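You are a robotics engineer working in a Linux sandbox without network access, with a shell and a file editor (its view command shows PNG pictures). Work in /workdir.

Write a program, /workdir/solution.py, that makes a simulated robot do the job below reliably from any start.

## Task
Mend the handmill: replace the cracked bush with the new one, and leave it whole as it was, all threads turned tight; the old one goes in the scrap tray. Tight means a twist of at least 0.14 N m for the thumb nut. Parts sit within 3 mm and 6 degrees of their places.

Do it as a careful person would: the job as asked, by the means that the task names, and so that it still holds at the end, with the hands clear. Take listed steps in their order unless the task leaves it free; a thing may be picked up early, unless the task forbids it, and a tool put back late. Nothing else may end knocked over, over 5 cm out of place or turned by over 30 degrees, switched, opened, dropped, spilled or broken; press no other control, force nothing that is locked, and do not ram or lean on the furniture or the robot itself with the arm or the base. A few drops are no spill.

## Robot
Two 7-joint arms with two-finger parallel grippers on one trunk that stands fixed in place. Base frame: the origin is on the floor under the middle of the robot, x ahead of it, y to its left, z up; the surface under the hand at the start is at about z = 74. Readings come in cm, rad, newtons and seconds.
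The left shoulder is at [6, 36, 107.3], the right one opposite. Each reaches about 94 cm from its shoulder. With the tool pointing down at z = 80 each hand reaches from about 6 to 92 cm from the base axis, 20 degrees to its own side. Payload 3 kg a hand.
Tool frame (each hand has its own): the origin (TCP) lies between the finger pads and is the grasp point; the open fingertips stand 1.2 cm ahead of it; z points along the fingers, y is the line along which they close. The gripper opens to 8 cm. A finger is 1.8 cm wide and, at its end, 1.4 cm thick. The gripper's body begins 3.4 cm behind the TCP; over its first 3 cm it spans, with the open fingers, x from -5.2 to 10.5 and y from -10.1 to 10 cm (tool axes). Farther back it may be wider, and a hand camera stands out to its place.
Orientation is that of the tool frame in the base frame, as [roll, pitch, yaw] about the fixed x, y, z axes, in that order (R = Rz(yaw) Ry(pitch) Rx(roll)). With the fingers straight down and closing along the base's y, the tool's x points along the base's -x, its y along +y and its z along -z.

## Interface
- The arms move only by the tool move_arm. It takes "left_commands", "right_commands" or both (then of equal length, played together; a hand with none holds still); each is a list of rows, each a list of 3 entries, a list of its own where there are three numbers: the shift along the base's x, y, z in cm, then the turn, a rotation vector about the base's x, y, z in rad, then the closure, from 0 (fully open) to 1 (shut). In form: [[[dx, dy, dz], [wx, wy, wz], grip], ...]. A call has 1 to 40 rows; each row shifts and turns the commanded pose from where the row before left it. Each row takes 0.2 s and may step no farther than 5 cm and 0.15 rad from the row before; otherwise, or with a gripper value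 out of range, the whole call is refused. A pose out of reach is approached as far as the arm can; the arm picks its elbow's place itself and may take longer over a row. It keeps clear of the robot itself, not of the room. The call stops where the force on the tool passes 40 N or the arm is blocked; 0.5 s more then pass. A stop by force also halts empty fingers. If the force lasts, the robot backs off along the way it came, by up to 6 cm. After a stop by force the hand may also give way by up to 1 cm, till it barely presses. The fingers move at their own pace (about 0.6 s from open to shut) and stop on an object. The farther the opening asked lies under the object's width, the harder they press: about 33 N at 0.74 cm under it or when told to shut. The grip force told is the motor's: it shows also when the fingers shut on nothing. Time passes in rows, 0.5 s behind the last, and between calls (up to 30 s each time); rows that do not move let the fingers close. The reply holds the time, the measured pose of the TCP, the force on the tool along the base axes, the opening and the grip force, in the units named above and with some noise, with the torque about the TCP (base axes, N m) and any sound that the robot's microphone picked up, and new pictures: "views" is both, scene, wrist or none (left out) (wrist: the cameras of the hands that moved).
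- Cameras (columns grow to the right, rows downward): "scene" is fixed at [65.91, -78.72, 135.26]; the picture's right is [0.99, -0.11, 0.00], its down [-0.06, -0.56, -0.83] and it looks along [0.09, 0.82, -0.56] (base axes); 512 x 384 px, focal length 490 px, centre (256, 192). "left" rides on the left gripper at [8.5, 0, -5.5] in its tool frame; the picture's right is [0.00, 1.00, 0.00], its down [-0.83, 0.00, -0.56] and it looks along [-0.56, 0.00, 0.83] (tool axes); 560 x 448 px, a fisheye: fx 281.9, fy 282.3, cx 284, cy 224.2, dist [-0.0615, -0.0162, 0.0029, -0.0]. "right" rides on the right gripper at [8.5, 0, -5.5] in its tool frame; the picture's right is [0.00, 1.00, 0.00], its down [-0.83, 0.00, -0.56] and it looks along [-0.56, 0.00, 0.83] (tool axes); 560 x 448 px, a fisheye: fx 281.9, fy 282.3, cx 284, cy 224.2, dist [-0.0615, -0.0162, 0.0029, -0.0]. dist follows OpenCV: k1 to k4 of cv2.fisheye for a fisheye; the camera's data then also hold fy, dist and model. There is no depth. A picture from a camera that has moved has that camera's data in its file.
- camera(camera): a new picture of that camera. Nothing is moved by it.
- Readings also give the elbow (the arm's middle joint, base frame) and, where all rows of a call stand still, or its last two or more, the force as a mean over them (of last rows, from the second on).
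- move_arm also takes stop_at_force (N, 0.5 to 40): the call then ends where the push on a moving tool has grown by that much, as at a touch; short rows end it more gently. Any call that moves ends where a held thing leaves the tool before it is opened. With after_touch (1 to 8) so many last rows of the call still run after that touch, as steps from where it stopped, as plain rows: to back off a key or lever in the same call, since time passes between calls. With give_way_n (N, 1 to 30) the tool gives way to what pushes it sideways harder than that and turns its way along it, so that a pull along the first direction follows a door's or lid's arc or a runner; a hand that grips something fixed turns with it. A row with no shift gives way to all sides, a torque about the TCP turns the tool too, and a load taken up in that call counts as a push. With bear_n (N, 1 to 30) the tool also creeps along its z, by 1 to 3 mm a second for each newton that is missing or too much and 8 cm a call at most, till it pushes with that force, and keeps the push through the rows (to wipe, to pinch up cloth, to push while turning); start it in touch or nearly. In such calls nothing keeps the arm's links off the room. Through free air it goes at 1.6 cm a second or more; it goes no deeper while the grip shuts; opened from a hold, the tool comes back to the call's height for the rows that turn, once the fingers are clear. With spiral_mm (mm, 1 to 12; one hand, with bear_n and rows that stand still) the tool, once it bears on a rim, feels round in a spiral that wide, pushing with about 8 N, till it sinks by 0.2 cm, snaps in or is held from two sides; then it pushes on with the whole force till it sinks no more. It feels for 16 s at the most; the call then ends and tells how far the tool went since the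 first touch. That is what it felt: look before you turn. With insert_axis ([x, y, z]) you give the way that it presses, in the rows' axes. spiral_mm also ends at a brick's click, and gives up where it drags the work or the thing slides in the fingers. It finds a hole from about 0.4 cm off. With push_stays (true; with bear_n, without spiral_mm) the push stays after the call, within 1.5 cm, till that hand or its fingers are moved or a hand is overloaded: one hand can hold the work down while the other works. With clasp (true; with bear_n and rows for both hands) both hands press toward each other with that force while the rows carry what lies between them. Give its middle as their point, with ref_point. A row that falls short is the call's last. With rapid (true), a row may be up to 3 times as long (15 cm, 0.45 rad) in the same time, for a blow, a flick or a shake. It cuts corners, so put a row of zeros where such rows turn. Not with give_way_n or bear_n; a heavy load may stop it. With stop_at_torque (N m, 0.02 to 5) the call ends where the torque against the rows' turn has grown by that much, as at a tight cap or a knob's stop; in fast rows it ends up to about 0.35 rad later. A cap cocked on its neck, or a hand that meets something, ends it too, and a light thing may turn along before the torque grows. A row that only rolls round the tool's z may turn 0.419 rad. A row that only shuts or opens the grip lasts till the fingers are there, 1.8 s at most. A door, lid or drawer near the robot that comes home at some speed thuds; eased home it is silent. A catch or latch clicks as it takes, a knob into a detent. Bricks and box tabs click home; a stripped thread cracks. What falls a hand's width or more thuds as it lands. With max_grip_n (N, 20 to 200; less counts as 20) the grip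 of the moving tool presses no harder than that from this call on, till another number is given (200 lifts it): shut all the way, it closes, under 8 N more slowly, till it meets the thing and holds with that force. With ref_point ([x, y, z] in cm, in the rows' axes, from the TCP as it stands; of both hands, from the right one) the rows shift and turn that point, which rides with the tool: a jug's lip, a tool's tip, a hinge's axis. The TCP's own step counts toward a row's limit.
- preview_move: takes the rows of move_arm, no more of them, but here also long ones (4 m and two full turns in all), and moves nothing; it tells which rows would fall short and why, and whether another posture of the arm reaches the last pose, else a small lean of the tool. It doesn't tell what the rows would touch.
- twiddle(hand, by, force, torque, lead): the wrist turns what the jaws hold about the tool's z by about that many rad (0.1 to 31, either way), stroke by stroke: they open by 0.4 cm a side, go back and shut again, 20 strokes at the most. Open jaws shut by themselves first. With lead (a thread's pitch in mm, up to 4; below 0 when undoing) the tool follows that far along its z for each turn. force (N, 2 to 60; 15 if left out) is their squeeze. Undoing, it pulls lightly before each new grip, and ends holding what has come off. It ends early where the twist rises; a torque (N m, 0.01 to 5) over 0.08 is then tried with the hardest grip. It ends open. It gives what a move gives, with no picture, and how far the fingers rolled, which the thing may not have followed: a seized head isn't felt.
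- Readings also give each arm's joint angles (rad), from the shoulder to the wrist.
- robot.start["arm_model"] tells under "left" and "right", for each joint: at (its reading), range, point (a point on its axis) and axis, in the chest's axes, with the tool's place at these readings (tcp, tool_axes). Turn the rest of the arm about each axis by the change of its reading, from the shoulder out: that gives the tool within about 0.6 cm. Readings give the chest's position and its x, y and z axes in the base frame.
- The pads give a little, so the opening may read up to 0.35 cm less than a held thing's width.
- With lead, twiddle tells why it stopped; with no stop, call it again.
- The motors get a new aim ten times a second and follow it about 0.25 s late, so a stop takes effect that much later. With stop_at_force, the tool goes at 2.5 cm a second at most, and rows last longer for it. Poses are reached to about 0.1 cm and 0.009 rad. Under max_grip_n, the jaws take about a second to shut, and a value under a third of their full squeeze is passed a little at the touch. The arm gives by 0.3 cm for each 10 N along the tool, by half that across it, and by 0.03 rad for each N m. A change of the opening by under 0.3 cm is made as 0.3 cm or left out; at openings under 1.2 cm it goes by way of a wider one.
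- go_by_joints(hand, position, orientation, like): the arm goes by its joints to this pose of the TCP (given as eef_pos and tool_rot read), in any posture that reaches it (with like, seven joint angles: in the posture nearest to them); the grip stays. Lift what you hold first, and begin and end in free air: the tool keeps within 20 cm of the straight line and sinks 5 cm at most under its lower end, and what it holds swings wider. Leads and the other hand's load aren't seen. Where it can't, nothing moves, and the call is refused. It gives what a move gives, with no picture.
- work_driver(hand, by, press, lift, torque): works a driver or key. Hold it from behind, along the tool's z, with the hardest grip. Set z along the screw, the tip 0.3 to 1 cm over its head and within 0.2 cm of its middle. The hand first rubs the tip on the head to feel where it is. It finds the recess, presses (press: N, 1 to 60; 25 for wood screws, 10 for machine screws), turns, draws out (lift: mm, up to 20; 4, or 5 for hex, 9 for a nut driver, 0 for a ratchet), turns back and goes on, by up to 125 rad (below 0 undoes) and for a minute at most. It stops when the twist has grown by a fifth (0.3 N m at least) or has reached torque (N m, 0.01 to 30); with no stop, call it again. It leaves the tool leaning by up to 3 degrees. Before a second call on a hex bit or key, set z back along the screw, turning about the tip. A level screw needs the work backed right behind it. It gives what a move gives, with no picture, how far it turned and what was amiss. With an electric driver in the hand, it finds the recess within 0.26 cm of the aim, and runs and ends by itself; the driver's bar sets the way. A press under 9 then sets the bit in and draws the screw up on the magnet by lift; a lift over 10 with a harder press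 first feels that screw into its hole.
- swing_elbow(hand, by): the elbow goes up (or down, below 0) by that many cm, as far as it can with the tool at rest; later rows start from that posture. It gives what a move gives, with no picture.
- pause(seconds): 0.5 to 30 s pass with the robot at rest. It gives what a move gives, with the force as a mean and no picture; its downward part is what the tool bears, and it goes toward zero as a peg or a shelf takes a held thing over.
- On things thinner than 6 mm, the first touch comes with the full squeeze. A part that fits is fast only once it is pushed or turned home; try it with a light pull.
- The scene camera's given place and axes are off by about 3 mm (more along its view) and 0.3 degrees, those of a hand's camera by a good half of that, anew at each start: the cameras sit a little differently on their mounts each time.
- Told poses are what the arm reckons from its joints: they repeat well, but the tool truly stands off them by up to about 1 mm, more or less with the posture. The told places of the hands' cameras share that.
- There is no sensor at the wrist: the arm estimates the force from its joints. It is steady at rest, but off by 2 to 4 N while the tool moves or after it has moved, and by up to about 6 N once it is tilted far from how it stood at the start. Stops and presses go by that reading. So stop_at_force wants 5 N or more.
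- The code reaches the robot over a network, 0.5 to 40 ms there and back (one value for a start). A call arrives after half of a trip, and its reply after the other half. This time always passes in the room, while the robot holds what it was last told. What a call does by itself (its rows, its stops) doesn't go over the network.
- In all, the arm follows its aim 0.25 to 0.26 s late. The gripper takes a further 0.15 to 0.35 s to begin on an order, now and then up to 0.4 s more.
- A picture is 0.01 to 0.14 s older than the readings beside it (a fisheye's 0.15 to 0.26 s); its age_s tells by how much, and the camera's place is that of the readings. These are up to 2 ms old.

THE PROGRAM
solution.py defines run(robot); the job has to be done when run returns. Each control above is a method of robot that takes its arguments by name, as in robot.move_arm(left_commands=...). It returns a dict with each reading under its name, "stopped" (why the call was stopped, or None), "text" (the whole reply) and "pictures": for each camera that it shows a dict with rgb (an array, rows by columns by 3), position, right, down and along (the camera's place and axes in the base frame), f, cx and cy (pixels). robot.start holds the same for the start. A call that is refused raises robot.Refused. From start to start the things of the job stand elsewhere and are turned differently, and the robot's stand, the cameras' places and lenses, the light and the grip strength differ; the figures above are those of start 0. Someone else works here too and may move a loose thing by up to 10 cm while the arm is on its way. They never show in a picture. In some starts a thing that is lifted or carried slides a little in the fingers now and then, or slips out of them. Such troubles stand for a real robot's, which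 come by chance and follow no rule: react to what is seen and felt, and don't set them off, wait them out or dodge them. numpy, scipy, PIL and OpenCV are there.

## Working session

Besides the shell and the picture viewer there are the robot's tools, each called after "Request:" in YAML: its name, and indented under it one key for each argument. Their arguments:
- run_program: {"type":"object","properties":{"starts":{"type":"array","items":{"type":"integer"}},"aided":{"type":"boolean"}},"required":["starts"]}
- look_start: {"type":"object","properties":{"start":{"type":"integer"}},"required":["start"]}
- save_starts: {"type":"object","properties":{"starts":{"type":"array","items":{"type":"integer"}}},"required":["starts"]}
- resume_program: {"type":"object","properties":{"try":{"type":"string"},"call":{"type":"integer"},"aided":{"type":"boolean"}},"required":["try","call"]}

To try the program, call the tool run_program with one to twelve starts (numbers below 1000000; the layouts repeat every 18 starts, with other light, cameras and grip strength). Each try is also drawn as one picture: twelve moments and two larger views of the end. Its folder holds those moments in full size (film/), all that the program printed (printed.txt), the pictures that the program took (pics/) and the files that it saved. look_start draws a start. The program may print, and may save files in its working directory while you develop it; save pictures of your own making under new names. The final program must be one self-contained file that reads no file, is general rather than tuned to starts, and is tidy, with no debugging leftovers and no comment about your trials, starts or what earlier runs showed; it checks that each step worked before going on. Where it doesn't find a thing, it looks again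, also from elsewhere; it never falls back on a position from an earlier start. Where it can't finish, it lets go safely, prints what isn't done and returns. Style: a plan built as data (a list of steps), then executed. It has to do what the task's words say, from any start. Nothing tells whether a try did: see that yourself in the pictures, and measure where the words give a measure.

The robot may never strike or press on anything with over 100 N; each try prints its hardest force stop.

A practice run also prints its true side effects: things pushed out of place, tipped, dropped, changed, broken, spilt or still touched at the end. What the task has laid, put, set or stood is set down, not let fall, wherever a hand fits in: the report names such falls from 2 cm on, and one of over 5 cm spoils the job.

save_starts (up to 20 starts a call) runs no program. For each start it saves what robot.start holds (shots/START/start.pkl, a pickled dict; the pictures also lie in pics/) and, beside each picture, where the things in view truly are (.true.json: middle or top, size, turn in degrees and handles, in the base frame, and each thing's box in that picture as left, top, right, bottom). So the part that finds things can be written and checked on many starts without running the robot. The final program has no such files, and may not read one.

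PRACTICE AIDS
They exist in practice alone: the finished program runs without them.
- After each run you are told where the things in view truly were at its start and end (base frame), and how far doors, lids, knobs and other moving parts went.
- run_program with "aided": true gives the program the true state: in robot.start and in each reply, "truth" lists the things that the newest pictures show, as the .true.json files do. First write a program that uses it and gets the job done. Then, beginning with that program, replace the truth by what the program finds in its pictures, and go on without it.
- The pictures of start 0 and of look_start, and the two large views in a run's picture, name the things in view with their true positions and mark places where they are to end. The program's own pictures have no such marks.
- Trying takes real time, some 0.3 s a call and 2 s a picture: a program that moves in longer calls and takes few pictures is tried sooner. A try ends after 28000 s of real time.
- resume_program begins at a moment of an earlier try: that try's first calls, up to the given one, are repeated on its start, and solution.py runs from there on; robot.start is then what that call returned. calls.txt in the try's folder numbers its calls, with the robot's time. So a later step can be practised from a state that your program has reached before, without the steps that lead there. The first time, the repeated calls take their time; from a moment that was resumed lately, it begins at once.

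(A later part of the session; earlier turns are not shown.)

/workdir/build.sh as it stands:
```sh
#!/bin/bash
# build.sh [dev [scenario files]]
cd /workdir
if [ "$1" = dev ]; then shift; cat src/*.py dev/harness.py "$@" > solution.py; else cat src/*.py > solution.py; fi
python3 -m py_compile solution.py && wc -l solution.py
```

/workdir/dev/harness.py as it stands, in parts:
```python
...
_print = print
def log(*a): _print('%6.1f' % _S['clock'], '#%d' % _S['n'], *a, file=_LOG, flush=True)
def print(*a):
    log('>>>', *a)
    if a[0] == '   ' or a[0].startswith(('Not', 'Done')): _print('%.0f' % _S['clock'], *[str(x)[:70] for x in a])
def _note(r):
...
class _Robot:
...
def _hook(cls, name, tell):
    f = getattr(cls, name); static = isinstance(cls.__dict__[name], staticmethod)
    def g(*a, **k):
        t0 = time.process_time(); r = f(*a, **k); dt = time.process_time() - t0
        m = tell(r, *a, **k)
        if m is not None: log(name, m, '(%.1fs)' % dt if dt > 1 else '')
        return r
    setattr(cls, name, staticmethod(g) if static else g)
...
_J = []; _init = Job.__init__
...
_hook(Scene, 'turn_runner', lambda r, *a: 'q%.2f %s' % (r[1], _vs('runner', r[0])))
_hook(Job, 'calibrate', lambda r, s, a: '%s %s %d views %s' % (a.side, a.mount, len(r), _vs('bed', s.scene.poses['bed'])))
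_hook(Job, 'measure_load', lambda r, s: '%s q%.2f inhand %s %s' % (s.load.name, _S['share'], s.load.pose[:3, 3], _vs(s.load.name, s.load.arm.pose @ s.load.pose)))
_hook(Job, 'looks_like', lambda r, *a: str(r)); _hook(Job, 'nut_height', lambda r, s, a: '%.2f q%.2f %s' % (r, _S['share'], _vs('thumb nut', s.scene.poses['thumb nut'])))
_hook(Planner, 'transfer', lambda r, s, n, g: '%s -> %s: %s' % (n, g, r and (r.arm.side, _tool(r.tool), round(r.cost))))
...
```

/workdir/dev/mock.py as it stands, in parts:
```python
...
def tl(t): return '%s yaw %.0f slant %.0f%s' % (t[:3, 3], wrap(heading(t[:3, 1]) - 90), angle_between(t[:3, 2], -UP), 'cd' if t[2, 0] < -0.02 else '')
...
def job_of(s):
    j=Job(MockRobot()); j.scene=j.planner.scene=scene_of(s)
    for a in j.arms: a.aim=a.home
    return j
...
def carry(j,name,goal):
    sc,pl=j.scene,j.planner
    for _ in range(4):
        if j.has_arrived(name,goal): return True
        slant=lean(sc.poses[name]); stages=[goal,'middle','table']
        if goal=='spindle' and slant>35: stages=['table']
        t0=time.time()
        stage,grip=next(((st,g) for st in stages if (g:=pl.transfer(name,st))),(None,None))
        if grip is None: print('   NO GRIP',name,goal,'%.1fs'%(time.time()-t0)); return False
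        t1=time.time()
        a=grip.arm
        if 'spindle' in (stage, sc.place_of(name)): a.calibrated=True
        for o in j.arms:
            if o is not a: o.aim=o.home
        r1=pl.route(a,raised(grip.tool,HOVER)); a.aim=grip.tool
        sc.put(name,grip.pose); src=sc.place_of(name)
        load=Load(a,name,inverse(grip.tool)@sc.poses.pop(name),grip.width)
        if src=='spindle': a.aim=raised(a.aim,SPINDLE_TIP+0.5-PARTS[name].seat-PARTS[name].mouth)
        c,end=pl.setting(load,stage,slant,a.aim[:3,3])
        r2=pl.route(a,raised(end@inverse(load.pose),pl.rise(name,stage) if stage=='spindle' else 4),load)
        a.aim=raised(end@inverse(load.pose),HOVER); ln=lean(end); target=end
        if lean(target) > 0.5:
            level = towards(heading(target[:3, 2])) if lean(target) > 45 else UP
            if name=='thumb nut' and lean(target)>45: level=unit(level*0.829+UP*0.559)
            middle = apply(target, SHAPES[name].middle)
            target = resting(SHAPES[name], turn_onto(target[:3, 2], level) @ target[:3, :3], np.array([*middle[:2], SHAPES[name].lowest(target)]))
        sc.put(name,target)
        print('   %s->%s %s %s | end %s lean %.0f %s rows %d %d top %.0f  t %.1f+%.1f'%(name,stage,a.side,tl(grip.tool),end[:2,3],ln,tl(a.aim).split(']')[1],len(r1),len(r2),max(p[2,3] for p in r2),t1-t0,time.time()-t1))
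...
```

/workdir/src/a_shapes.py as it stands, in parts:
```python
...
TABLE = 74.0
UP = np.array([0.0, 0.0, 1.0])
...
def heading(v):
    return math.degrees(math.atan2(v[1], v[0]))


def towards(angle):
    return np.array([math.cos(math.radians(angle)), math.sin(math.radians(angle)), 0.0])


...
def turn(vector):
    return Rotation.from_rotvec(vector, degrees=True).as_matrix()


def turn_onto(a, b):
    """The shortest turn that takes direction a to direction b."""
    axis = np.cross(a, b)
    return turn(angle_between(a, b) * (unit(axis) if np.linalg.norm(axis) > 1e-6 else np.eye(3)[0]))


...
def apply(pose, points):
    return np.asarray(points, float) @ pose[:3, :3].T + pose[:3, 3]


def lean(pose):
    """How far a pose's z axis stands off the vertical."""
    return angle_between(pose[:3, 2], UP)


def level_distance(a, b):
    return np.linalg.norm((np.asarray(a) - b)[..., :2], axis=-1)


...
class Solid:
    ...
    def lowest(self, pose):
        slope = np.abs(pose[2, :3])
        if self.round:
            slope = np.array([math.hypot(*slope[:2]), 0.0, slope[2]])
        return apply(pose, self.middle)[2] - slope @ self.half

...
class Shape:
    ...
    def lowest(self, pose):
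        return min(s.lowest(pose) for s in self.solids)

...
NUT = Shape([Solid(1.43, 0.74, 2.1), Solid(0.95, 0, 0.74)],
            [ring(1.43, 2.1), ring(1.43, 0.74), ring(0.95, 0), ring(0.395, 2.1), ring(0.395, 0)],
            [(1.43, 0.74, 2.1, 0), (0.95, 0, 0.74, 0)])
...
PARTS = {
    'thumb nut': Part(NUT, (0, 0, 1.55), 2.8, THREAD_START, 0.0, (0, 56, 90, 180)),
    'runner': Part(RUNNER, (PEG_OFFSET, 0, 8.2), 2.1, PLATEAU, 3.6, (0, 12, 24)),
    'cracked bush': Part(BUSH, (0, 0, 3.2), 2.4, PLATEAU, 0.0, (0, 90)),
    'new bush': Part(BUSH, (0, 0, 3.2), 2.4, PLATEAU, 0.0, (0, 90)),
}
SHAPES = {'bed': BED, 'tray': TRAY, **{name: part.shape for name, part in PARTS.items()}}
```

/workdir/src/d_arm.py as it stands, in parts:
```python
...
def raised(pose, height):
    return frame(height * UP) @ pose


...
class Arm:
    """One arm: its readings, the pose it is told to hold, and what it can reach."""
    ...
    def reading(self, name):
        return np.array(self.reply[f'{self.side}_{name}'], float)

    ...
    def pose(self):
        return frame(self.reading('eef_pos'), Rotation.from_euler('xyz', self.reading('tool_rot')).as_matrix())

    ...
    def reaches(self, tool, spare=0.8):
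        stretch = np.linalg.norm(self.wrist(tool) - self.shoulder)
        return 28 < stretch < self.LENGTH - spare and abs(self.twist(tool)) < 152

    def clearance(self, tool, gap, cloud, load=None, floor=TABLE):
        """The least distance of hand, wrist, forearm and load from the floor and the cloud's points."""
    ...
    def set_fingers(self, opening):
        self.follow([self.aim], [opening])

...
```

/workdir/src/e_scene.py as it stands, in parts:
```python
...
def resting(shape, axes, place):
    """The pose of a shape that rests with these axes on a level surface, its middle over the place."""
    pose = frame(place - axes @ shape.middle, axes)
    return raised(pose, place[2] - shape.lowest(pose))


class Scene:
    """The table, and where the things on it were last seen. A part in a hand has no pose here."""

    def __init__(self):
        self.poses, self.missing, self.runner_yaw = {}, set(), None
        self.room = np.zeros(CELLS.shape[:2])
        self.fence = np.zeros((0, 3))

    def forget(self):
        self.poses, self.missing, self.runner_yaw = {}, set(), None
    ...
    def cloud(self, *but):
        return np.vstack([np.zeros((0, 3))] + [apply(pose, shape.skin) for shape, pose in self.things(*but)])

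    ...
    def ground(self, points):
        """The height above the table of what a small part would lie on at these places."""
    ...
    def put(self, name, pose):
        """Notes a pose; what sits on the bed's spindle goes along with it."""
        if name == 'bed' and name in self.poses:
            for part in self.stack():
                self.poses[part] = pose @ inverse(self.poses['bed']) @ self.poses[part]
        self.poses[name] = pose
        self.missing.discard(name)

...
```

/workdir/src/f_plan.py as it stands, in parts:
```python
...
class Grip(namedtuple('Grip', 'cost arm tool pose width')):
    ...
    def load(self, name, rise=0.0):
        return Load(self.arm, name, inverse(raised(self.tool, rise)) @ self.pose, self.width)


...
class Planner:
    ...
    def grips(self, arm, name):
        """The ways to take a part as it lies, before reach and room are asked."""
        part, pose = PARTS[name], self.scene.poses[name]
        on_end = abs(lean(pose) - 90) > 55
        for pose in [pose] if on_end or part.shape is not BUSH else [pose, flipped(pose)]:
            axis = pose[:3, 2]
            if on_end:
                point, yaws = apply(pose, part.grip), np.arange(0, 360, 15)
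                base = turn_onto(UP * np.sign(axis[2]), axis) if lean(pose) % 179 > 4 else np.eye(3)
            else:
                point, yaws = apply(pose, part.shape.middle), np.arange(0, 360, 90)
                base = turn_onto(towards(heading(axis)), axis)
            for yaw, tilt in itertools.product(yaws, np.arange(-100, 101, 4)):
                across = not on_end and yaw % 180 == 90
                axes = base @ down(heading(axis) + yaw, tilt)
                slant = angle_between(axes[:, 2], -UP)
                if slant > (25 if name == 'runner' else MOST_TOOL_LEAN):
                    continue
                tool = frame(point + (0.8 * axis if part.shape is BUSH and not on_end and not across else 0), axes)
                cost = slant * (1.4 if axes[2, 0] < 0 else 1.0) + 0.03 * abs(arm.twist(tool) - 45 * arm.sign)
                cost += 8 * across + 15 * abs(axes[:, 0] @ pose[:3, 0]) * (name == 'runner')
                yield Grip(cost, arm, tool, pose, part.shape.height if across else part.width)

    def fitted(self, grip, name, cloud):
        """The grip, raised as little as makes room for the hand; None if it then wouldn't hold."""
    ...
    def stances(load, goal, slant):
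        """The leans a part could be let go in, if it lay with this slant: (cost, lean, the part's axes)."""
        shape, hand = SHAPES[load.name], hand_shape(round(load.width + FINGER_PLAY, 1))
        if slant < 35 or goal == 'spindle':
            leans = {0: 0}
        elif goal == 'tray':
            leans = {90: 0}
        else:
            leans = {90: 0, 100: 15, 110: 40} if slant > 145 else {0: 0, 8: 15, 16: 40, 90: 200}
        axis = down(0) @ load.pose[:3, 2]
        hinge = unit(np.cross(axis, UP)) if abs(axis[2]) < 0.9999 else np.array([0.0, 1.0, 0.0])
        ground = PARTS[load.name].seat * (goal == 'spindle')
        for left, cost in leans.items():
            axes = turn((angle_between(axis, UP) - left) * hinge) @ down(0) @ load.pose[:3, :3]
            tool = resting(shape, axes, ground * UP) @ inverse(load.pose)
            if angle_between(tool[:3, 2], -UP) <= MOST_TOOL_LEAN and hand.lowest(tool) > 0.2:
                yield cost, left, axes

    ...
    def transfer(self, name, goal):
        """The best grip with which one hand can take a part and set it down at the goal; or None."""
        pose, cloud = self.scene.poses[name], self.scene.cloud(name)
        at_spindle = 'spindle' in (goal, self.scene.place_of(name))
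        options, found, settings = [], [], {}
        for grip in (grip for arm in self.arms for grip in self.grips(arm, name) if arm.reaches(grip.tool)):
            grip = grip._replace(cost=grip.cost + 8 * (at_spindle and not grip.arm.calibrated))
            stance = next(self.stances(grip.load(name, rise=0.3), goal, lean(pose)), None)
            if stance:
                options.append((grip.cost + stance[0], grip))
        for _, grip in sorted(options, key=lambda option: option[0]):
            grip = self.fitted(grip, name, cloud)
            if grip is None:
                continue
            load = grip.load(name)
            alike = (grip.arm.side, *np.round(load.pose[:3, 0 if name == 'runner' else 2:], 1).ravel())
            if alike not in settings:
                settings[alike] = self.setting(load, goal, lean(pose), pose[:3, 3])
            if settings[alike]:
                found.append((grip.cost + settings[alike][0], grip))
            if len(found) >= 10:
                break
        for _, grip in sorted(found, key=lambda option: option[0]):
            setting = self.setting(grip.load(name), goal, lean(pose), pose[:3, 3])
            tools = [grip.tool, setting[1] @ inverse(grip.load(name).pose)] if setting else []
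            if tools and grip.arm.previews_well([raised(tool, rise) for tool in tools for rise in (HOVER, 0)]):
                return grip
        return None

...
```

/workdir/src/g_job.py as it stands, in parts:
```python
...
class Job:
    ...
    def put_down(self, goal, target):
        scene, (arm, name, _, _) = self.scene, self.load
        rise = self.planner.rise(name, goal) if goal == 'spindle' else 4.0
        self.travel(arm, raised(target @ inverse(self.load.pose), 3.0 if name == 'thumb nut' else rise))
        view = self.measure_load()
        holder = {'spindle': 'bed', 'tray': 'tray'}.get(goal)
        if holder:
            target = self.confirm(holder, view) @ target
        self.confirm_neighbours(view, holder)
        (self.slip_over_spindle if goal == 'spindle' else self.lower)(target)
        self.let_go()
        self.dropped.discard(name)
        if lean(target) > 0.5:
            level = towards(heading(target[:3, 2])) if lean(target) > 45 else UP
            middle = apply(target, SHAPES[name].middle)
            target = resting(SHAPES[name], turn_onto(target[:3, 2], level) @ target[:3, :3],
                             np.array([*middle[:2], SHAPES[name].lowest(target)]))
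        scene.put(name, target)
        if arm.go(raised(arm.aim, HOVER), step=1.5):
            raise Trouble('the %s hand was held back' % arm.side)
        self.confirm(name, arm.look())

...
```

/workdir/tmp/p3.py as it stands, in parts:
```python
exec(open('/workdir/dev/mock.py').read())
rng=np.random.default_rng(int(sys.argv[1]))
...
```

```bash
cd /workdir && python3 - <<'E'
def sub(p, pairs):
    s=open(p).read()
    for a,b in pairs:
        assert s.count(a)==1, (p,a[:60],s.count(a))
        s=s.replace(a,b)
    open(p,'w').write(s)
sub('src/f_plan.py',[("""        else:
            leans = {90: 0, 100: 15, 110: 40} if slant > 145 else {0: 0, 8: 15, 16: 40, 90: 200}
""","""        elif slant > 145:
            leans = {90: 0, 100: 15, 110: 40, 180: 200}
        else:
            leans = {0: 0, 8: 15, 16: 40, 90: 200}
""")])
sub('src/g_job.py',[("""            level = towards(heading(target[:3, 2])) if lean(target) > 45 else UP
            middle = apply(target, SHAPES[name].middle)
            target = resting(SHAPES[name], turn_onto(target[:3, 2], level) @ target[:3, :3],
                             np.array([*middle[:2], SHAPES[name].lowest(target)]))
        scene.put(name, target)
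""","""            target = settled(name, target)
        scene.put(name, target)
"""),("""        if lean(target) > 0.5:
            target = settled(name, target)
        scene.put(name, target)
""","""        scene.put(name, settled(name, target))
""")])
sub('src/e_scene.py',[("""class Scene:
""",'''def settled(name, pose):
    """The pose that a part comes to rest in when it is let go on a level surface."""
    shape, axis = SHAPES[name], pose[:3, 2]
    slant = min(PARTS[name].rests, key=lambda rest: abs(rest - lean(pose)))
    axes = turn_onto(axis, turn(heading(axis) * UP) @ turn([0, slant, 0]) @ UP) @ pose[:3, :3]
    return resting(shape, axes, np.array([*apply(pose, shape.middle)[:2], shape.lowest(pose)]))


class Scene:
''')])
sub('dev/harness.py',[("_hook(Job, 'calibrate', lambda r, s, a: '%s %s %d views %s' % (a.side, a.mount, len(r), ","_hook(Job, 'measure_bed', lambda r, s, a: '%s %s %d views %s' % (a.side, a.mount, len(r or []), "),
("_hook(Job, 'looks_like'","_hook(Job, 'slow_stroke', lambda r, a, m, o: '%s %s mean %.2f force %s' % (r[0], r[1], r[1].mean(), a.reading('finger_force')))\n_hook(Job, 'looks_like'"),
("_print('%.0f' % _S['clock'], *[str(x)[:70] for x in a])","_print('%.0f' % _S['clock'], *[str(x)[:45].strip() for x in a])"),
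])
E
cat > dev/drops.py <<'E'


# ---- practice only: lets parts go at random moments to exercise the recovery
_DROPS = dict(rate={'thumb nut': 0.035, 'runner': 0.015, 'cracked bush': 0.03, 'new bush': 0.03}, most={'thumb nut': 3, 'runner': 2, 'cracked bush': 2, 'new bush': 2})
_follow = Arm.follow
def _follow2(s, poses, openings=None, **o):
    job = _J[0]; load = job.load
    if 'rng' not in _DROPS: _DROPS['rng'] = np.random.default_rng(int(np.asarray(s.robot.start['pictures']['scene']['rgb']).sum()) + _DROPS.get('seed', 0))
    if load and load.arm is s and not openings and s.opening == 0 and _DROPS['most'][load.name] > 0 and not o and len(poses) > 4:
        hits = np.flatnonzero(_DROPS['rng'].random(len(poses)) < 1.6 * _DROPS['rate'][load.name])
        if len(hits):
            k = hits[0]; _DROPS['most'][load.name] -= 1
            part = (list(poses) + [poses[-1]] * 4)[:k + 4]
            _follow(s, part, [0.0] * k + [load.width + 0.9] * 4)
            _follow(s, [raised(s.aim, 1.5), raised(s.aim, 3.0), raised(s.aim, 4.5)], [load.width + 0.9] * 3); s.set_fingers(0.0)
            at = part[min(k + 2, len(part) - 1)] @ load.pose
            log('INJECTED drop', load.name, at[:3, 3], 'off axis %.1f' % level_distance(at[:3, 3], job.scene.poses['bed'][:3, 3]))
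            return 'the held thing left the tool'
    return _follow(s, poses, openings, **o)
Arm.follow = _follow2
E
grep -n "level = towards" -B2 -A4 dev/mock.py | head -12; python3 - <<'E'
import re
s=open('/workdir/dev/mock.py').read()
i=s.index("        if lean(target) > 0.5:"); j=s.index("        sc.put(name,target)")
s=s[:i]+"        target=settled(name,target)\n"+s[j:]
open('/workdir/dev/mock.py','w').write(s)
E
python3 tmp/p3.py 2 7 nut 2>&1 | sed 's/  */ /g; s/rows.*top...//; s/new bush\|thumb nut//'; ./build.sh dev dev/drops.py
```

```text
47-        a.aim=raised(end@inverse(load.pose),HOVER); ln=lean(end); target=end
48-        if lean(target) > 0.5:
49:            level = towards(heading(target[:3, 2])) if lean(target) > 45 else UP
50-            if name=='thumb nut' and lean(target)>45: level=unit(level*0.829+UP*0.559)
51-            middle = apply(target, SHAPES[name].middle)
52-            target = resting(SHAPES[name], turn_onto(target[:3, 2], level) @ target[:3, :3], np.array([*middle[:2], SHAPES[name].lowest(target)]))
53-        sc.put(name,target)
34  r 7 at [ 79. -10.] slant 56 yaw 383
 NO GRIP  spindle 3.9s
21  r 7 at [ 74. -11.] slant 90 yaw 306
 ->table right [ 74.34 -10.82 80.23] yaw 36 slant 0 | end [ 61.1 -16.1] lean 90 yaw -51 slant 0  t 2.9+0.5
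 ->table right [ 60. -17. 75.73] yaw 39 slant 24cd | end [ 60.39 -16.97] lean 16 yaw 4 slant 50  t 0.9+0.6
 ->spindle right [ 60. -17. 75.55] yaw 19 slant 0 | end [80. -6.7] lean 0 yaw -38 slant 0  t 0.7+0.5
33  r 7 at [82. -5.] slant 180 yaw 189
 NO GRIP  spindle 2.5s
20  r 7 at [ 74. -13.] slant 90 yaw 144
 NO GRIP  spindle 3.9s
27  r 11 at [ 70. -21.] slant 180 yaw 152
 NO GRIP  spindle 3.5s
20  r 20 at [ 62. -37.] slant 90 yaw 141
 ->table right [ 61.93 -36.86 75.88] yaw -39 slant 24cd | end [ 60.39 -39.02] lean 16 yaw -3 slant 50  t 0.5+0.2
 ->spindle right [ 60. -39. 75.55] yaw -3 slant 0 | end [ 70.1 -18.6] lean 0 yaw 15 slant 0  t 0.3+0.3
35  r 7 at [ 64. -15.] slant 56 yaw 215
 NO GRIP  spindle 6.1s
1694 solution.py
```

```bash
cd /workdir && cat > tmp/p4.py <<'E'
exec(open('/workdir/dev/mock.py').read())
for s,p,slant,yaw in [(34,[79,-10],56,383),(33,[82,-5],180,189),(20,[74,-13],90,144),(27,[70,-21],180,152),(35,[64,-15],56,215)]:
    j=job_of(s); sc,pl=j.scene,j.planner; name='thumb nut'
    p=np.array([*p,0.]); p[2]=TABLE+sc.ground(p)
    sc.poses[name]=resting(NUT,turn(yaw*UP)@turn([0,slant,0]),p); cloud=sc.cloud(name)
    print(s,'r %.1f bearing %.0f peg %.0f z %.1f'%(level_distance(p,sc.poses['bed'][:3,3]),heading(p-sc.poses['bed'][:3,3]),sc.runner_yaw,p[2]))
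    gs=[g for a in j.arms for g in pl.grips(a,name) if a.reaches(g.tool)]
    st=[g for g in gs if next(pl.stances(g.load(name,0.3),'table',slant),None)]
    ft=[f for g in gs if (f:=pl.fitted(g,name,cloud))]
    print('  ',len(gs),len(st),len(ft),[tl(f.tool) for f in sorted(ft,key=lambda f:f.cost)[:2]], 'best clear %.2f'%max(g.arm.clearance(raised(g.tool,0.7),4.2,cloud) for g in gs))
E
python3 tmp/p4.py
```

```text
34 r 6.5 bearing -67 peg 76 z 78.2
   86 83 0 [] best clear -0.21
33 r 7.3 bearing 97 peg 27 z 78.2
   249 50 0 [] best clear -0.35
20 r 6.8 bearing 55 peg 32 z 78.2
   89 88 0 [] best clear -0.77
27 r 11.2 bearing -120 peg 39 z 74.0
   601 80 22 ['[ 70.   -21.    75.45] yaw 62 slant 0', '[ 70.  -21.   75.6] yaw 47 slant 4cd'] best clear 0.05
35 r 7.1 bearing 128 peg 66 z 78.2
   158 150 0 [] best clear -0.31
```

```bash
cd /workdir && python3 - <<'E'
def sub(p, pairs):
    s=open(p).read()
    for a,b in pairs:
        assert s.count(a)==1, (p,a[:60],s.count(a))
        s=s.replace(a,b)
    open(p,'w').write(s)
sub('src/f_plan.py',[("""                point, yaws = apply(pose, part.grip), np.arange(0, 360, 15)
""","""                point = apply(pose, part.grip) if axis[2] > 0 else apply(pose, part.shape.middle) + 0.4 * UP
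                yaws = np.arange(0, 360, 15)
"""),("stance = next(self.stances(grip.load(name, rise=0.3), goal","stance = next(self.stances(grip.load(name, rise=0.5), goal")])
E
python3 tmp/p3.py 2 5 nut 2>&1 | sed 's/  */ /g; s/rows.*top...//; s/new bush\|thumb nut//' | tail -5; ./build.sh dev dev/drops.py
```

```text
 NO GRIP  spindle 4.0s
27  r 11 at [ 70. -21.] slant 180 yaw 152
 ->table right [ 70.26 -20.92 75.83] yaw 47 slant 28cd | end [ 65.27 -31.59] lean 100 yaw -25 slant 52  t 5.1+0.5
 ->table right [ 64. -31. 75.73] yaw -25 slant 24cd | end [ 64.37 -30.87] lean 16 yaw 20 slant 50  t 0.5+0.4
 ->spindle right [ 64. -31. 75.55] yaw -1 slant 0 | end [ 75.6 -11.3] lean 0 yaw 20 slant 0  t 0.3+0.4
1695 solution.py
```

Request:
run_program:
  starts: [36,37,38,39,40,43,44,47,48,49,51,52]
  aided: true

```text
start 36: the program ran to its end; ended at 610 s after 230 calls; force stops 0; side effects: none; picture: runs/014_start36/film.png
truly, at the start (base frame, cm): bed stone middle [78.9, -14.7, 79.6], turned -36.0 degrees; new bush middle [72.4, -31.6, 75.8], turned 96.0 degrees; runner stone middle [78.9, -14.7, 84.5], turned 114.0 degrees; thumb nut middle [78.9, -14.7, 84.9], turned -36.0 degrees; cracked bush middle [78.9, -14.7, 80.8], turned -36.0 degrees; scrap tray top [89.0, 16.6, 74.4], turned -59.0 degrees; scrap tray middle [89.0, 16.6, 75.1], turned -59.0 degrees
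truly, at the end (base frame, cm): bed stone middle [78.9, -14.7, 79.6], turned -36.0 degrees; new bush middle [79.0, -14.7, 80.8], turned 67.0 degrees; runner stone middle [79.0, -14.7, 84.5], turned 112.0 degrees; thumb nut middle [73.3, -6.1, 75.3], turned -7.0 degrees; cracked bush middle [89.9, 19.1, 75.6], turned 162.0 degrees; scrap tray top [89.0, 16.6, 74.4], turned -59.0 degrees
201  the thumb nut slipped out of the fingers
282  the cracked bush slipped out of the fingers
331  the cracked bush slipped out of the fingers
390  the new bush slipped out of the fingers
435  the new bush slipped out of the fingers
511  the runner slipped out of the fingers
556  the thumb nut slipped out of the fingers
579  no hand can take the thumb nut
579  no hand can take the thumb nut
579  no hand can take the thumb nut
579  no hand can take the thumb nut
579  no hand can take the thumb nut
579  no hand can take the thumb nut
579  no hand can take the thumb nut
610 Not done: put the thumb nut back and turn it tight; tak

start 37: the program ran to its end; ended at 350 s after 107 calls; force stops 0; side effects: none; picture: runs/014_start37/film.png
truly, at the start (base frame, cm): bed stone middle [81.0, -11.9, 79.6], turned -88.0 degrees; new bush middle [58.2, -12.2, 75.8], turned 137.0 degrees; runner stone middle [81.0, -11.8, 84.5], turned 62.0 degrees; thumb nut middle [81.0, -11.9, 84.9], turned -88.0 degrees; cracked bush middle [81.0, -11.9, 80.8], turned -88.0 degrees; scrap tray top [70.2, 7.1, 74.4], turned -92.0 degrees; scrap tray middle [70.2, 7.1, 75.1], turned -92.0 degrees
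truly, at the end (base frame, cm): bed stone middle [80.9, -11.8, 79.6], turned -88.0 degrees; new bush middle [80.9, -11.8, 80.8], turned 129.0 degrees; runner stone middle [78.1, -39.0, 79.4], turned 75.0 degrees; thumb nut middle [64.0, -27.1, 75.0], turned -36.0 degrees; cracked bush middle [69.8, 7.0, 76.2], turned -79.0 degrees; scrap tray top [70.2, 7.1, 74.4], turned -92.0 degrees
276  the new bush slipped out of the fingers
314  no hand can take the new bush
314  no hand can take the new bush
314  no hand can take the new bush
314  no hand can take the new bush
314  no hand can take the new bush
314  no hand can take the new bush
314  no hand can take the new bush
350 Not done: put the new bush on the spindle; put the runn

start 38: the program ran to its end; ended at 390 s after 132 calls; force stops 0; side effects: none; picture: runs/014_start38/film.png
truly, at the start (base frame, cm): bed stone middle [70.1, -18.6, 79.6], turned -118.0 degrees; new bush middle [88.5, -11.3, 75.8], turned -85.0 degrees; runner stone middle [70.1, -18.6, 84.5], turned 32.0 degrees; thumb nut middle [70.1, -18.6, 84.9], turned -118.0 degrees; cracked bush middle [70.1, -18.6, 80.8], turned -118.0 degrees; scrap tray top [67.6, 9.2, 74.4], turned -83.0 degrees; scrap tray middle [67.6, 9.2, 75.1], turned -83.0 degrees
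truly, at the end (base frame, cm): bed stone middle [70.1, -18.6, 79.6], turned -118.0 degrees; new bush middle [96.0, -6.7, 75.2], turned 118.0 degrees; runner stone middle [56.0, -40.9, 79.4], turned 78.0 degrees; thumb nut middle [68.1, -41.0, 75.0], turned -50.0 degrees; cracked bush middle [67.6, 9.1, 76.2], turned -109.0 degrees; scrap tray top [67.6, 9.2, 74.4], turned -83.0 degrees
230  the runner slipped out of the fingers
342  the new bush slipped out of the fingers
380  no hand can take the new bush
380  no hand can take the new bush
380  no hand can take the new bush
380  no hand can take the new bush
380  no hand can take the new bush
380  no hand can take the new bush
380  no hand can take the new bush
390 Not done: put the new bush on the spindle; put the runn

start 39: the program ran to its end; ended at 401 s after 145 calls; force stops 0; side effects: none; picture: runs/014_start39/film.png
truly, at the start (base frame, cm): bed stone middle [80.0, -6.7, 79.6], turned -37.0 degrees; new bush middle [79.9, -29.2, 75.8], turned 115.0 degrees; runner stone middle [80.0, -6.7, 84.5], turned 113.0 degrees; thumb nut middle [80.0, -6.7, 84.9], turned -37.0 degrees; cracked bush middle [80.0, -6.7, 80.8], turned -37.0 degrees; scrap tray top [86.1, 17.4, 74.4], turned -70.0 degrees
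truly, at the end (base frame, cm): bed stone middle [80.1, -6.7, 79.6], turned -37.0 degrees; new bush middle [79.9, -29.2, 75.8], turned 115.0 degrees; runner stone middle [57.9, -23.1, 79.4], turned 97.0 degrees; thumb nut middle [57.8, -3.1, 75.0], turned -12.0 degrees; cracked bush middle [85.8, 19.1, 75.6], turned -102.0 degrees; scrap tray top [86.3, 17.3, 74.4], turned -70.0 degrees
282  the tray is not where it was
287  the cracked bush slipped out of the fingers
339  the cracked bush slipped out of the fingers
389  the cracked bush does not come to rest
389  there is no place to set the cracked bush dow
389  there is no place to set the cracked bush dow
389  there is no place to set the cracked bush dow
389  there is no place to set the cracked bush dow
389  there is no place to set the cracked bush dow
401 Not done: put the cracked bush in the scrap tray; put t

start 40: the program ran to its end; ended at 698 s after 292 calls; force stops 0; side effects: none; picture: runs/014_start40/film.png
truly, at the start (base frame, cm): bed stone middle [75.2, -1.4, 79.6], turned -123.0 degrees; new bush middle [74.5, -21.4, 75.8], turned -21.0 degrees; runner stone middle [75.2, -1.4, 84.5], turned 27.0 degrees; thumb nut middle [75.2, -1.4, 84.9], turned -123.0 degrees; cracked bush middle [75.2, -1.4, 80.8], turned -123.0 degrees; scrap tray top [72.9, 23.0, 74.4], turned -124.0 degrees; scrap tray middle [72.9, 23.0, 75.1], turned -124.0 degrees
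truly, at the end (base frame, cm): bed stone middle [75.1, -1.4, 79.6], turned -124.0 degrees; new bush middle [75.1, -1.4, 80.8], turned -19.0 degrees; runner stone middle [75.2, -1.5, 84.5], turned 26.0 degrees; thumb nut middle [75.1, -1.4, 84.9], turned -21.0 degrees; cracked bush middle [73.1, 22.7, 76.2], turned -104.0 degrees; scrap tray top [72.9, 23.0, 74.4], turned -124.0 degrees
245  the runner slipped out of the fingers
326  the new bush slipped out of the fingers
461  the thumb nut slipped out of the fingers
698 Done: the handmill is mended.

start 43: the program ran to its end; ended at 1584 s after 1242 calls; force stops 0; side effects: none; picture: runs/014_start43/film.png
truly, at the start (base frame, cm): bed stone middle [76.7, -5.9, 79.6], turned -126.0 degrees; new bush middle [78.1, -22.3, 75.8], turned 40.0 degrees; runner stone middle [76.7, -5.9, 84.5], turned 24.0 degrees; thumb nut middle [76.7, -5.9, 84.9], turned -126.0 degrees; cracked bush middle [76.7, -5.9, 80.8], turned -126.0 degrees; scrap tray top [90.3, 16.1, 74.4], turned -58.0 degrees
truly, at the end (base frame, cm): bed stone middle [76.7, -5.8, 79.6], turned -125.0 degrees; new bush middle [78.1, -22.3, 75.8], turned 40.0 degrees; runner stone middle [60.0, 13.0, 79.4], turned 67.0 degrees; thumb nut middle [63.8, -25.0, 75.0], turned -32.0 degrees; cracked bush middle [61.8, -7.1, 75.8], turned -151.0 degrees; scrap tray top [90.3, 16.1, 74.4], turned -58.0 degrees
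198  the thumb nut slipped out of the fingers
315  the cracked bush slipped out of the fingers
608  the cracked bush does not stay where it is pu
687  the cracked bush slipped out of the fingers
886  the cracked bush does not stay where it is pu
1056  the cracked bush does not stay where it is pu
1230  the cracked bush does not stay where it is pu
1404  the cracked bush does not stay where it is pu
1577  the cracked bush does not stay where it is pu
1584 Not done: put the cracked bush in the scrap tray; put t

start 44: the program ran to its end; ended at 647 s after 241 calls; force stops 0; side effects: none; picture: runs/014_start44/film.png
truly, at the start (base frame, cm): bed stone middle [67.0, -11.9, 79.6], turned -90.0 degrees; new bush middle [80.3, -18.6, 75.8], turned -111.0 degrees; runner stone middle [67.0, -11.9, 84.5], turned 60.0 degrees; thumb nut middle [67.0, -11.9, 84.9], turned -90.0 degrees; cracked bush middle [67.0, -11.9, 80.8], turned -90.0 degrees; scrap tray top [72.2, 6.5, 74.4], turned -114.0 degrees; scrap tray middle [72.2, 6.5, 75.1], turned -114.0 degrees
truly, at the end (base frame, cm): bed stone middle [67.0, -11.8, 79.6], turned -90.0 degrees; new bush middle [66.9, -11.8, 80.8], turned -104.0 degrees; runner stone middle [67.0, -11.8, 84.5], turned 60.0 degrees; thumb nut middle [67.0, -11.8, 84.9], turned -67.0 degrees; cracked bush middle [72.0, 6.3, 76.2], turned -65.0 degrees; scrap tray top [72.2, 6.5, 74.4], turned -114.0 degrees
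197  the thumb nut slipped out of the fingers
248  the thumb nut slipped out of the fingers
293  the runner slipped out of the fingers
647 Done: the handmill is mended.

start 47: the program ran to its end; ended at 310 s after 286 calls; force stops 0; side effects: none; picture: runs/014_start47/film.png
truly, at the start (base frame, cm): bed stone middle [74.6, -5.8, 79.6], turned -79.0 degrees; new bush middle [60.1, -25.6, 75.8], turned 116.0 degrees; runner stone middle [74.6, -5.8, 84.5], turned 71.0 degrees; thumb nut middle [74.6, -5.8, 84.9], turned -79.0 degrees; cracked bush middle [74.6, -5.8, 80.8], turned -79.0 degrees; scrap tray top [79.2, 15.3, 74.4], turned -115.0 degrees; scrap tray middle [79.2, 15.3, 75.1], turned -115.0 degrees
truly, at the end (base frame, cm): bed stone middle [74.5, -5.7, 79.6], turned -79.0 degrees; new bush middle [60.1, -25.6, 75.8], turned 116.0 degrees; runner stone middle [74.5, -5.7, 84.5], turned 71.0 degrees; thumb nut middle [60.1, 11.0, 75.0], turned -34.0 degrees; cracked bush middle [74.5, -5.7, 80.8], turned -79.0 degrees; scrap tray top [79.2, 15.3, 74.4], turned -115.0 degrees
198  the thumb nut slipped out of the fingers
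243  the runner slipped out of the fingers
270  no hand can take the runner
270  no hand can take the runner
270  no hand can take the runner
270  no hand can take the runner
270  no hand can take the runner
270  no hand can take the runner
270  no hand can take the runner
310 Not done: lift off the runner; put the cracked bush in

start 48: the program ran to its end; ended at 255 s after 51 calls; force stops 0; side effects: quern nut on the floor; picture: runs/014_start48/film.png
truly, at the start (base frame, cm): bed stone middle [78.0, -6.5, 79.6], turned -117.0 degrees; new bush middle [58.9, -18.6, 75.8], turned 97.0 degrees; runner stone middle [78.0, -6.5, 84.5], turned 33.0 degrees; thumb nut middle [78.0, -6.5, 84.9], turned -117.0 degrees; cracked bush middle [78.0, -6.5, 80.8], turned -117.0 degrees; scrap tray top [87.7, 15.2, 74.4], turned -74.0 degrees; scrap tray middle [87.7, 15.2, 75.1], turned -74.0 degrees
truly, at the end (base frame, cm): bed stone middle [78.0, -6.5, 79.6], turned -117.0 degrees; new bush middle [58.9, -18.6, 75.8], turned 97.0 degrees; runner stone middle [78.0, -6.5, 84.5], turned 33.0 degrees; thumb nut middle [132.4, -10.5, 1.5], turned -152.0 degrees; cracked bush middle [78.0, -6.5, 80.8], turned -117.0 degrees; scrap tray top [87.7, 15.2, 74.4], turned -74.0 degrees
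193  the thumb nut slipped out of the fingers
219  no hand can take the thumb nut
219  no hand can take the thumb nut
219  no hand can take the thumb nut
219  no hand can take the thumb nut
219  no hand can take the thumb nut
219  no hand can take the thumb nut
219  no hand can take the thumb nut
255 Not done: lay the thumb nut aside; lift off the runner;

start 49: the program ran to its end; ended at 1234 s after 1124 calls; force stops 0; side effects: none; picture: runs/014_start49/film.png
truly, at the start (base frame, cm): bed stone middle [72.3, -15.6, 79.6], turned -83.0 degrees; new bush middle [63.9, -35.0, 75.8], turned 105.0 degrees; runner stone middle [72.3, -15.6, 84.5], turned 67.0 degrees; thumb nut middle [72.3, -15.6, 84.9], turned -83.0 degrees; cracked bush middle [72.3, -15.6, 80.8], turned -83.0 degrees; scrap tray top [81.3, 6.8, 74.4], turned -103.0 degrees; scrap tray middle [81.3, 6.8, 75.1], turned -103.0 degrees
truly, at the end (base frame, cm): bed stone middle [72.3, -15.6, 79.6], turned -83.0 degrees; new bush middle [63.9, -35.0, 75.8], turned 105.0 degrees; runner stone middle [76.0, -49.1, 79.4], turned 72.0 degrees; thumb nut middle [60.0, 2.9, 75.0], turned -30.0 degrees; cracked bush middle [55.9, 16.8, 75.8], turned 24.0 degrees; scrap tray top [81.2, 6.0, 74.4], turned -103.0 degrees
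193  the thumb nut slipped out of the fingers
240  the thumb nut slipped out of the fingers
349  the cracked bush slipped out of the fingers
442  the cracked bush slipped out of the fingers
612  the cracked bush does not stay where it is pu
755  the cracked bush does not stay where it is pu
894  the cracked bush does not stay where it is pu
1038  the cracked bush does not stay where it is pu
1052  the cracked bush slipped out of the fingers
1226  the cracked bush does not stay where it is pu
1234 Not done: put the cracked bush in the scrap tray; put t

start 51: the program ran to its end; ended at 633 s after 237 calls; force stops 0; side effects: none; picture: runs/014_start51/film.png
truly, at the start (base frame, cm): bed stone middle [82.9, -12.2, 79.6], turned -123.0 degrees; new bush middle [60.0, -13.4, 75.8], turned 45.0 degrees; runner stone middle [82.9, -12.2, 84.5], turned 27.0 degrees; thumb nut middle [82.9, -12.2, 84.9], turned -123.0 degrees; scrap tray top [71.8, 14.1, 74.4], turned -85.0 degrees; scrap tray middle [71.8, 14.1, 75.1], turned -85.0 degrees
truly, at the end (base frame, cm): bed stone middle [82.9, -12.2, 79.6], turned -123.0 degrees; new bush middle [82.9, -12.2, 80.8], turned 41.0 degrees; runner stone middle [83.0, -12.3, 84.5], turned 26.0 degrees; thumb nut middle [79.9, -18.4, 79.5], turned -97.0 degrees; cracked bush middle [71.7, 14.0, 76.2], turned -97.0 degrees; scrap tray top [71.8, 14.1, 74.4], turned -85.0 degrees
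295  the runner slipped out of the fingers
341  the cracked bush slipped out of the fingers
384  the cracked bush slipped out of the fingers
437  the cracked bush does not come to rest
493  the runner is not where it was
587  the thumb nut slipped out of the fingers
609  no hand can take the thumb nut
609  no hand can take the thumb nut
609  no hand can take the thumb nut
609  no hand can take the thumb nut
609  no hand can take the thumb nut
609  no hand can take the thumb nut
609  no hand can take the thumb nut
633 Not done: put the thumb nut back and turn it tight; tak

start 52: the program ran to its end; ended at 653 s after 264 calls; force stops 0; side effects: none; picture: runs/014_start52/film.png
truly, at the start (base frame, cm): bed stone middle [76.4, -4.0, 79.6], turned -74.0 degrees; new bush middle [91.6, -25.6, 75.8], turned -179.0 degrees; runner stone middle [76.4, -4.0, 84.5], turned 76.0 degrees; thumb nut middle [76.4, -4.0, 84.9], turned -74.0 degrees; cracked bush middle [76.4, -4.0, 80.8], turned -74.0 degrees; scrap tray top [64.8, 16.1, 74.4], turned -127.0 degrees; scrap tray middle [64.8, 16.1, 75.1], turned -127.0 degrees
truly, at the end (base frame, cm): bed stone middle [76.4, -4.0, 79.6], turned -75.0 degrees; new bush middle [76.4, -4.0, 80.8], turned -176.0 degrees; runner stone middle [76.4, -3.9, 84.5], turned 75.0 degrees; thumb nut middle [76.4, -4.0, 84.9], turned 29.0 degrees; cracked bush middle [64.6, 15.9, 76.2], turned -72.0 degrees; scrap tray top [64.8, 16.1, 74.4], turned -127.0 degrees
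199  the thumb nut slipped out of the fingers
307  the new bush slipped out of the fingers
419  the thumb nut slipped out of the fingers
653 Done: the handmill is mended.
```

```bash
cd /workdir && ls && wc -l src/*.py dev/*.py && cat build.sh
```

```text
__pycache__
build.sh
dev
pics
runs
shots
solution.py
src
start0
tmp
   230 src/a_shapes.py
   146 src/b_view.py
   113 src/c_find.py
   154 src/d_arm.py
   188 src/e_scene.py
   216 src/f_plan.py
   552 src/g_job.py
    64 dev/base.py
    49 dev/cam.py
    20 dev/drops.py
    25 dev/e1.py
    32 dev/e2.py
    23 dev/e3.py
    32 dev/e4.py
    56 dev/e5.py
    24 dev/e6.py
    19 dev/e7.py
    47 dev/e8.py
    76 dev/harness.py
    30 dev/lib.py
    62 dev/mock.py
    22 dev/shapefit.py
    16 dev/sheet.py
  2196 total
#!/bin/bash
# build.sh [dev [scenario files]]
cd /workdir
if [ "$1" = dev ]; then shift; cat src/*.py dev/harness.py "$@" > solution.py; else cat src/*.py > solution.py; fi
python3 -m py_compile solution.py && wc -l solution.py
```

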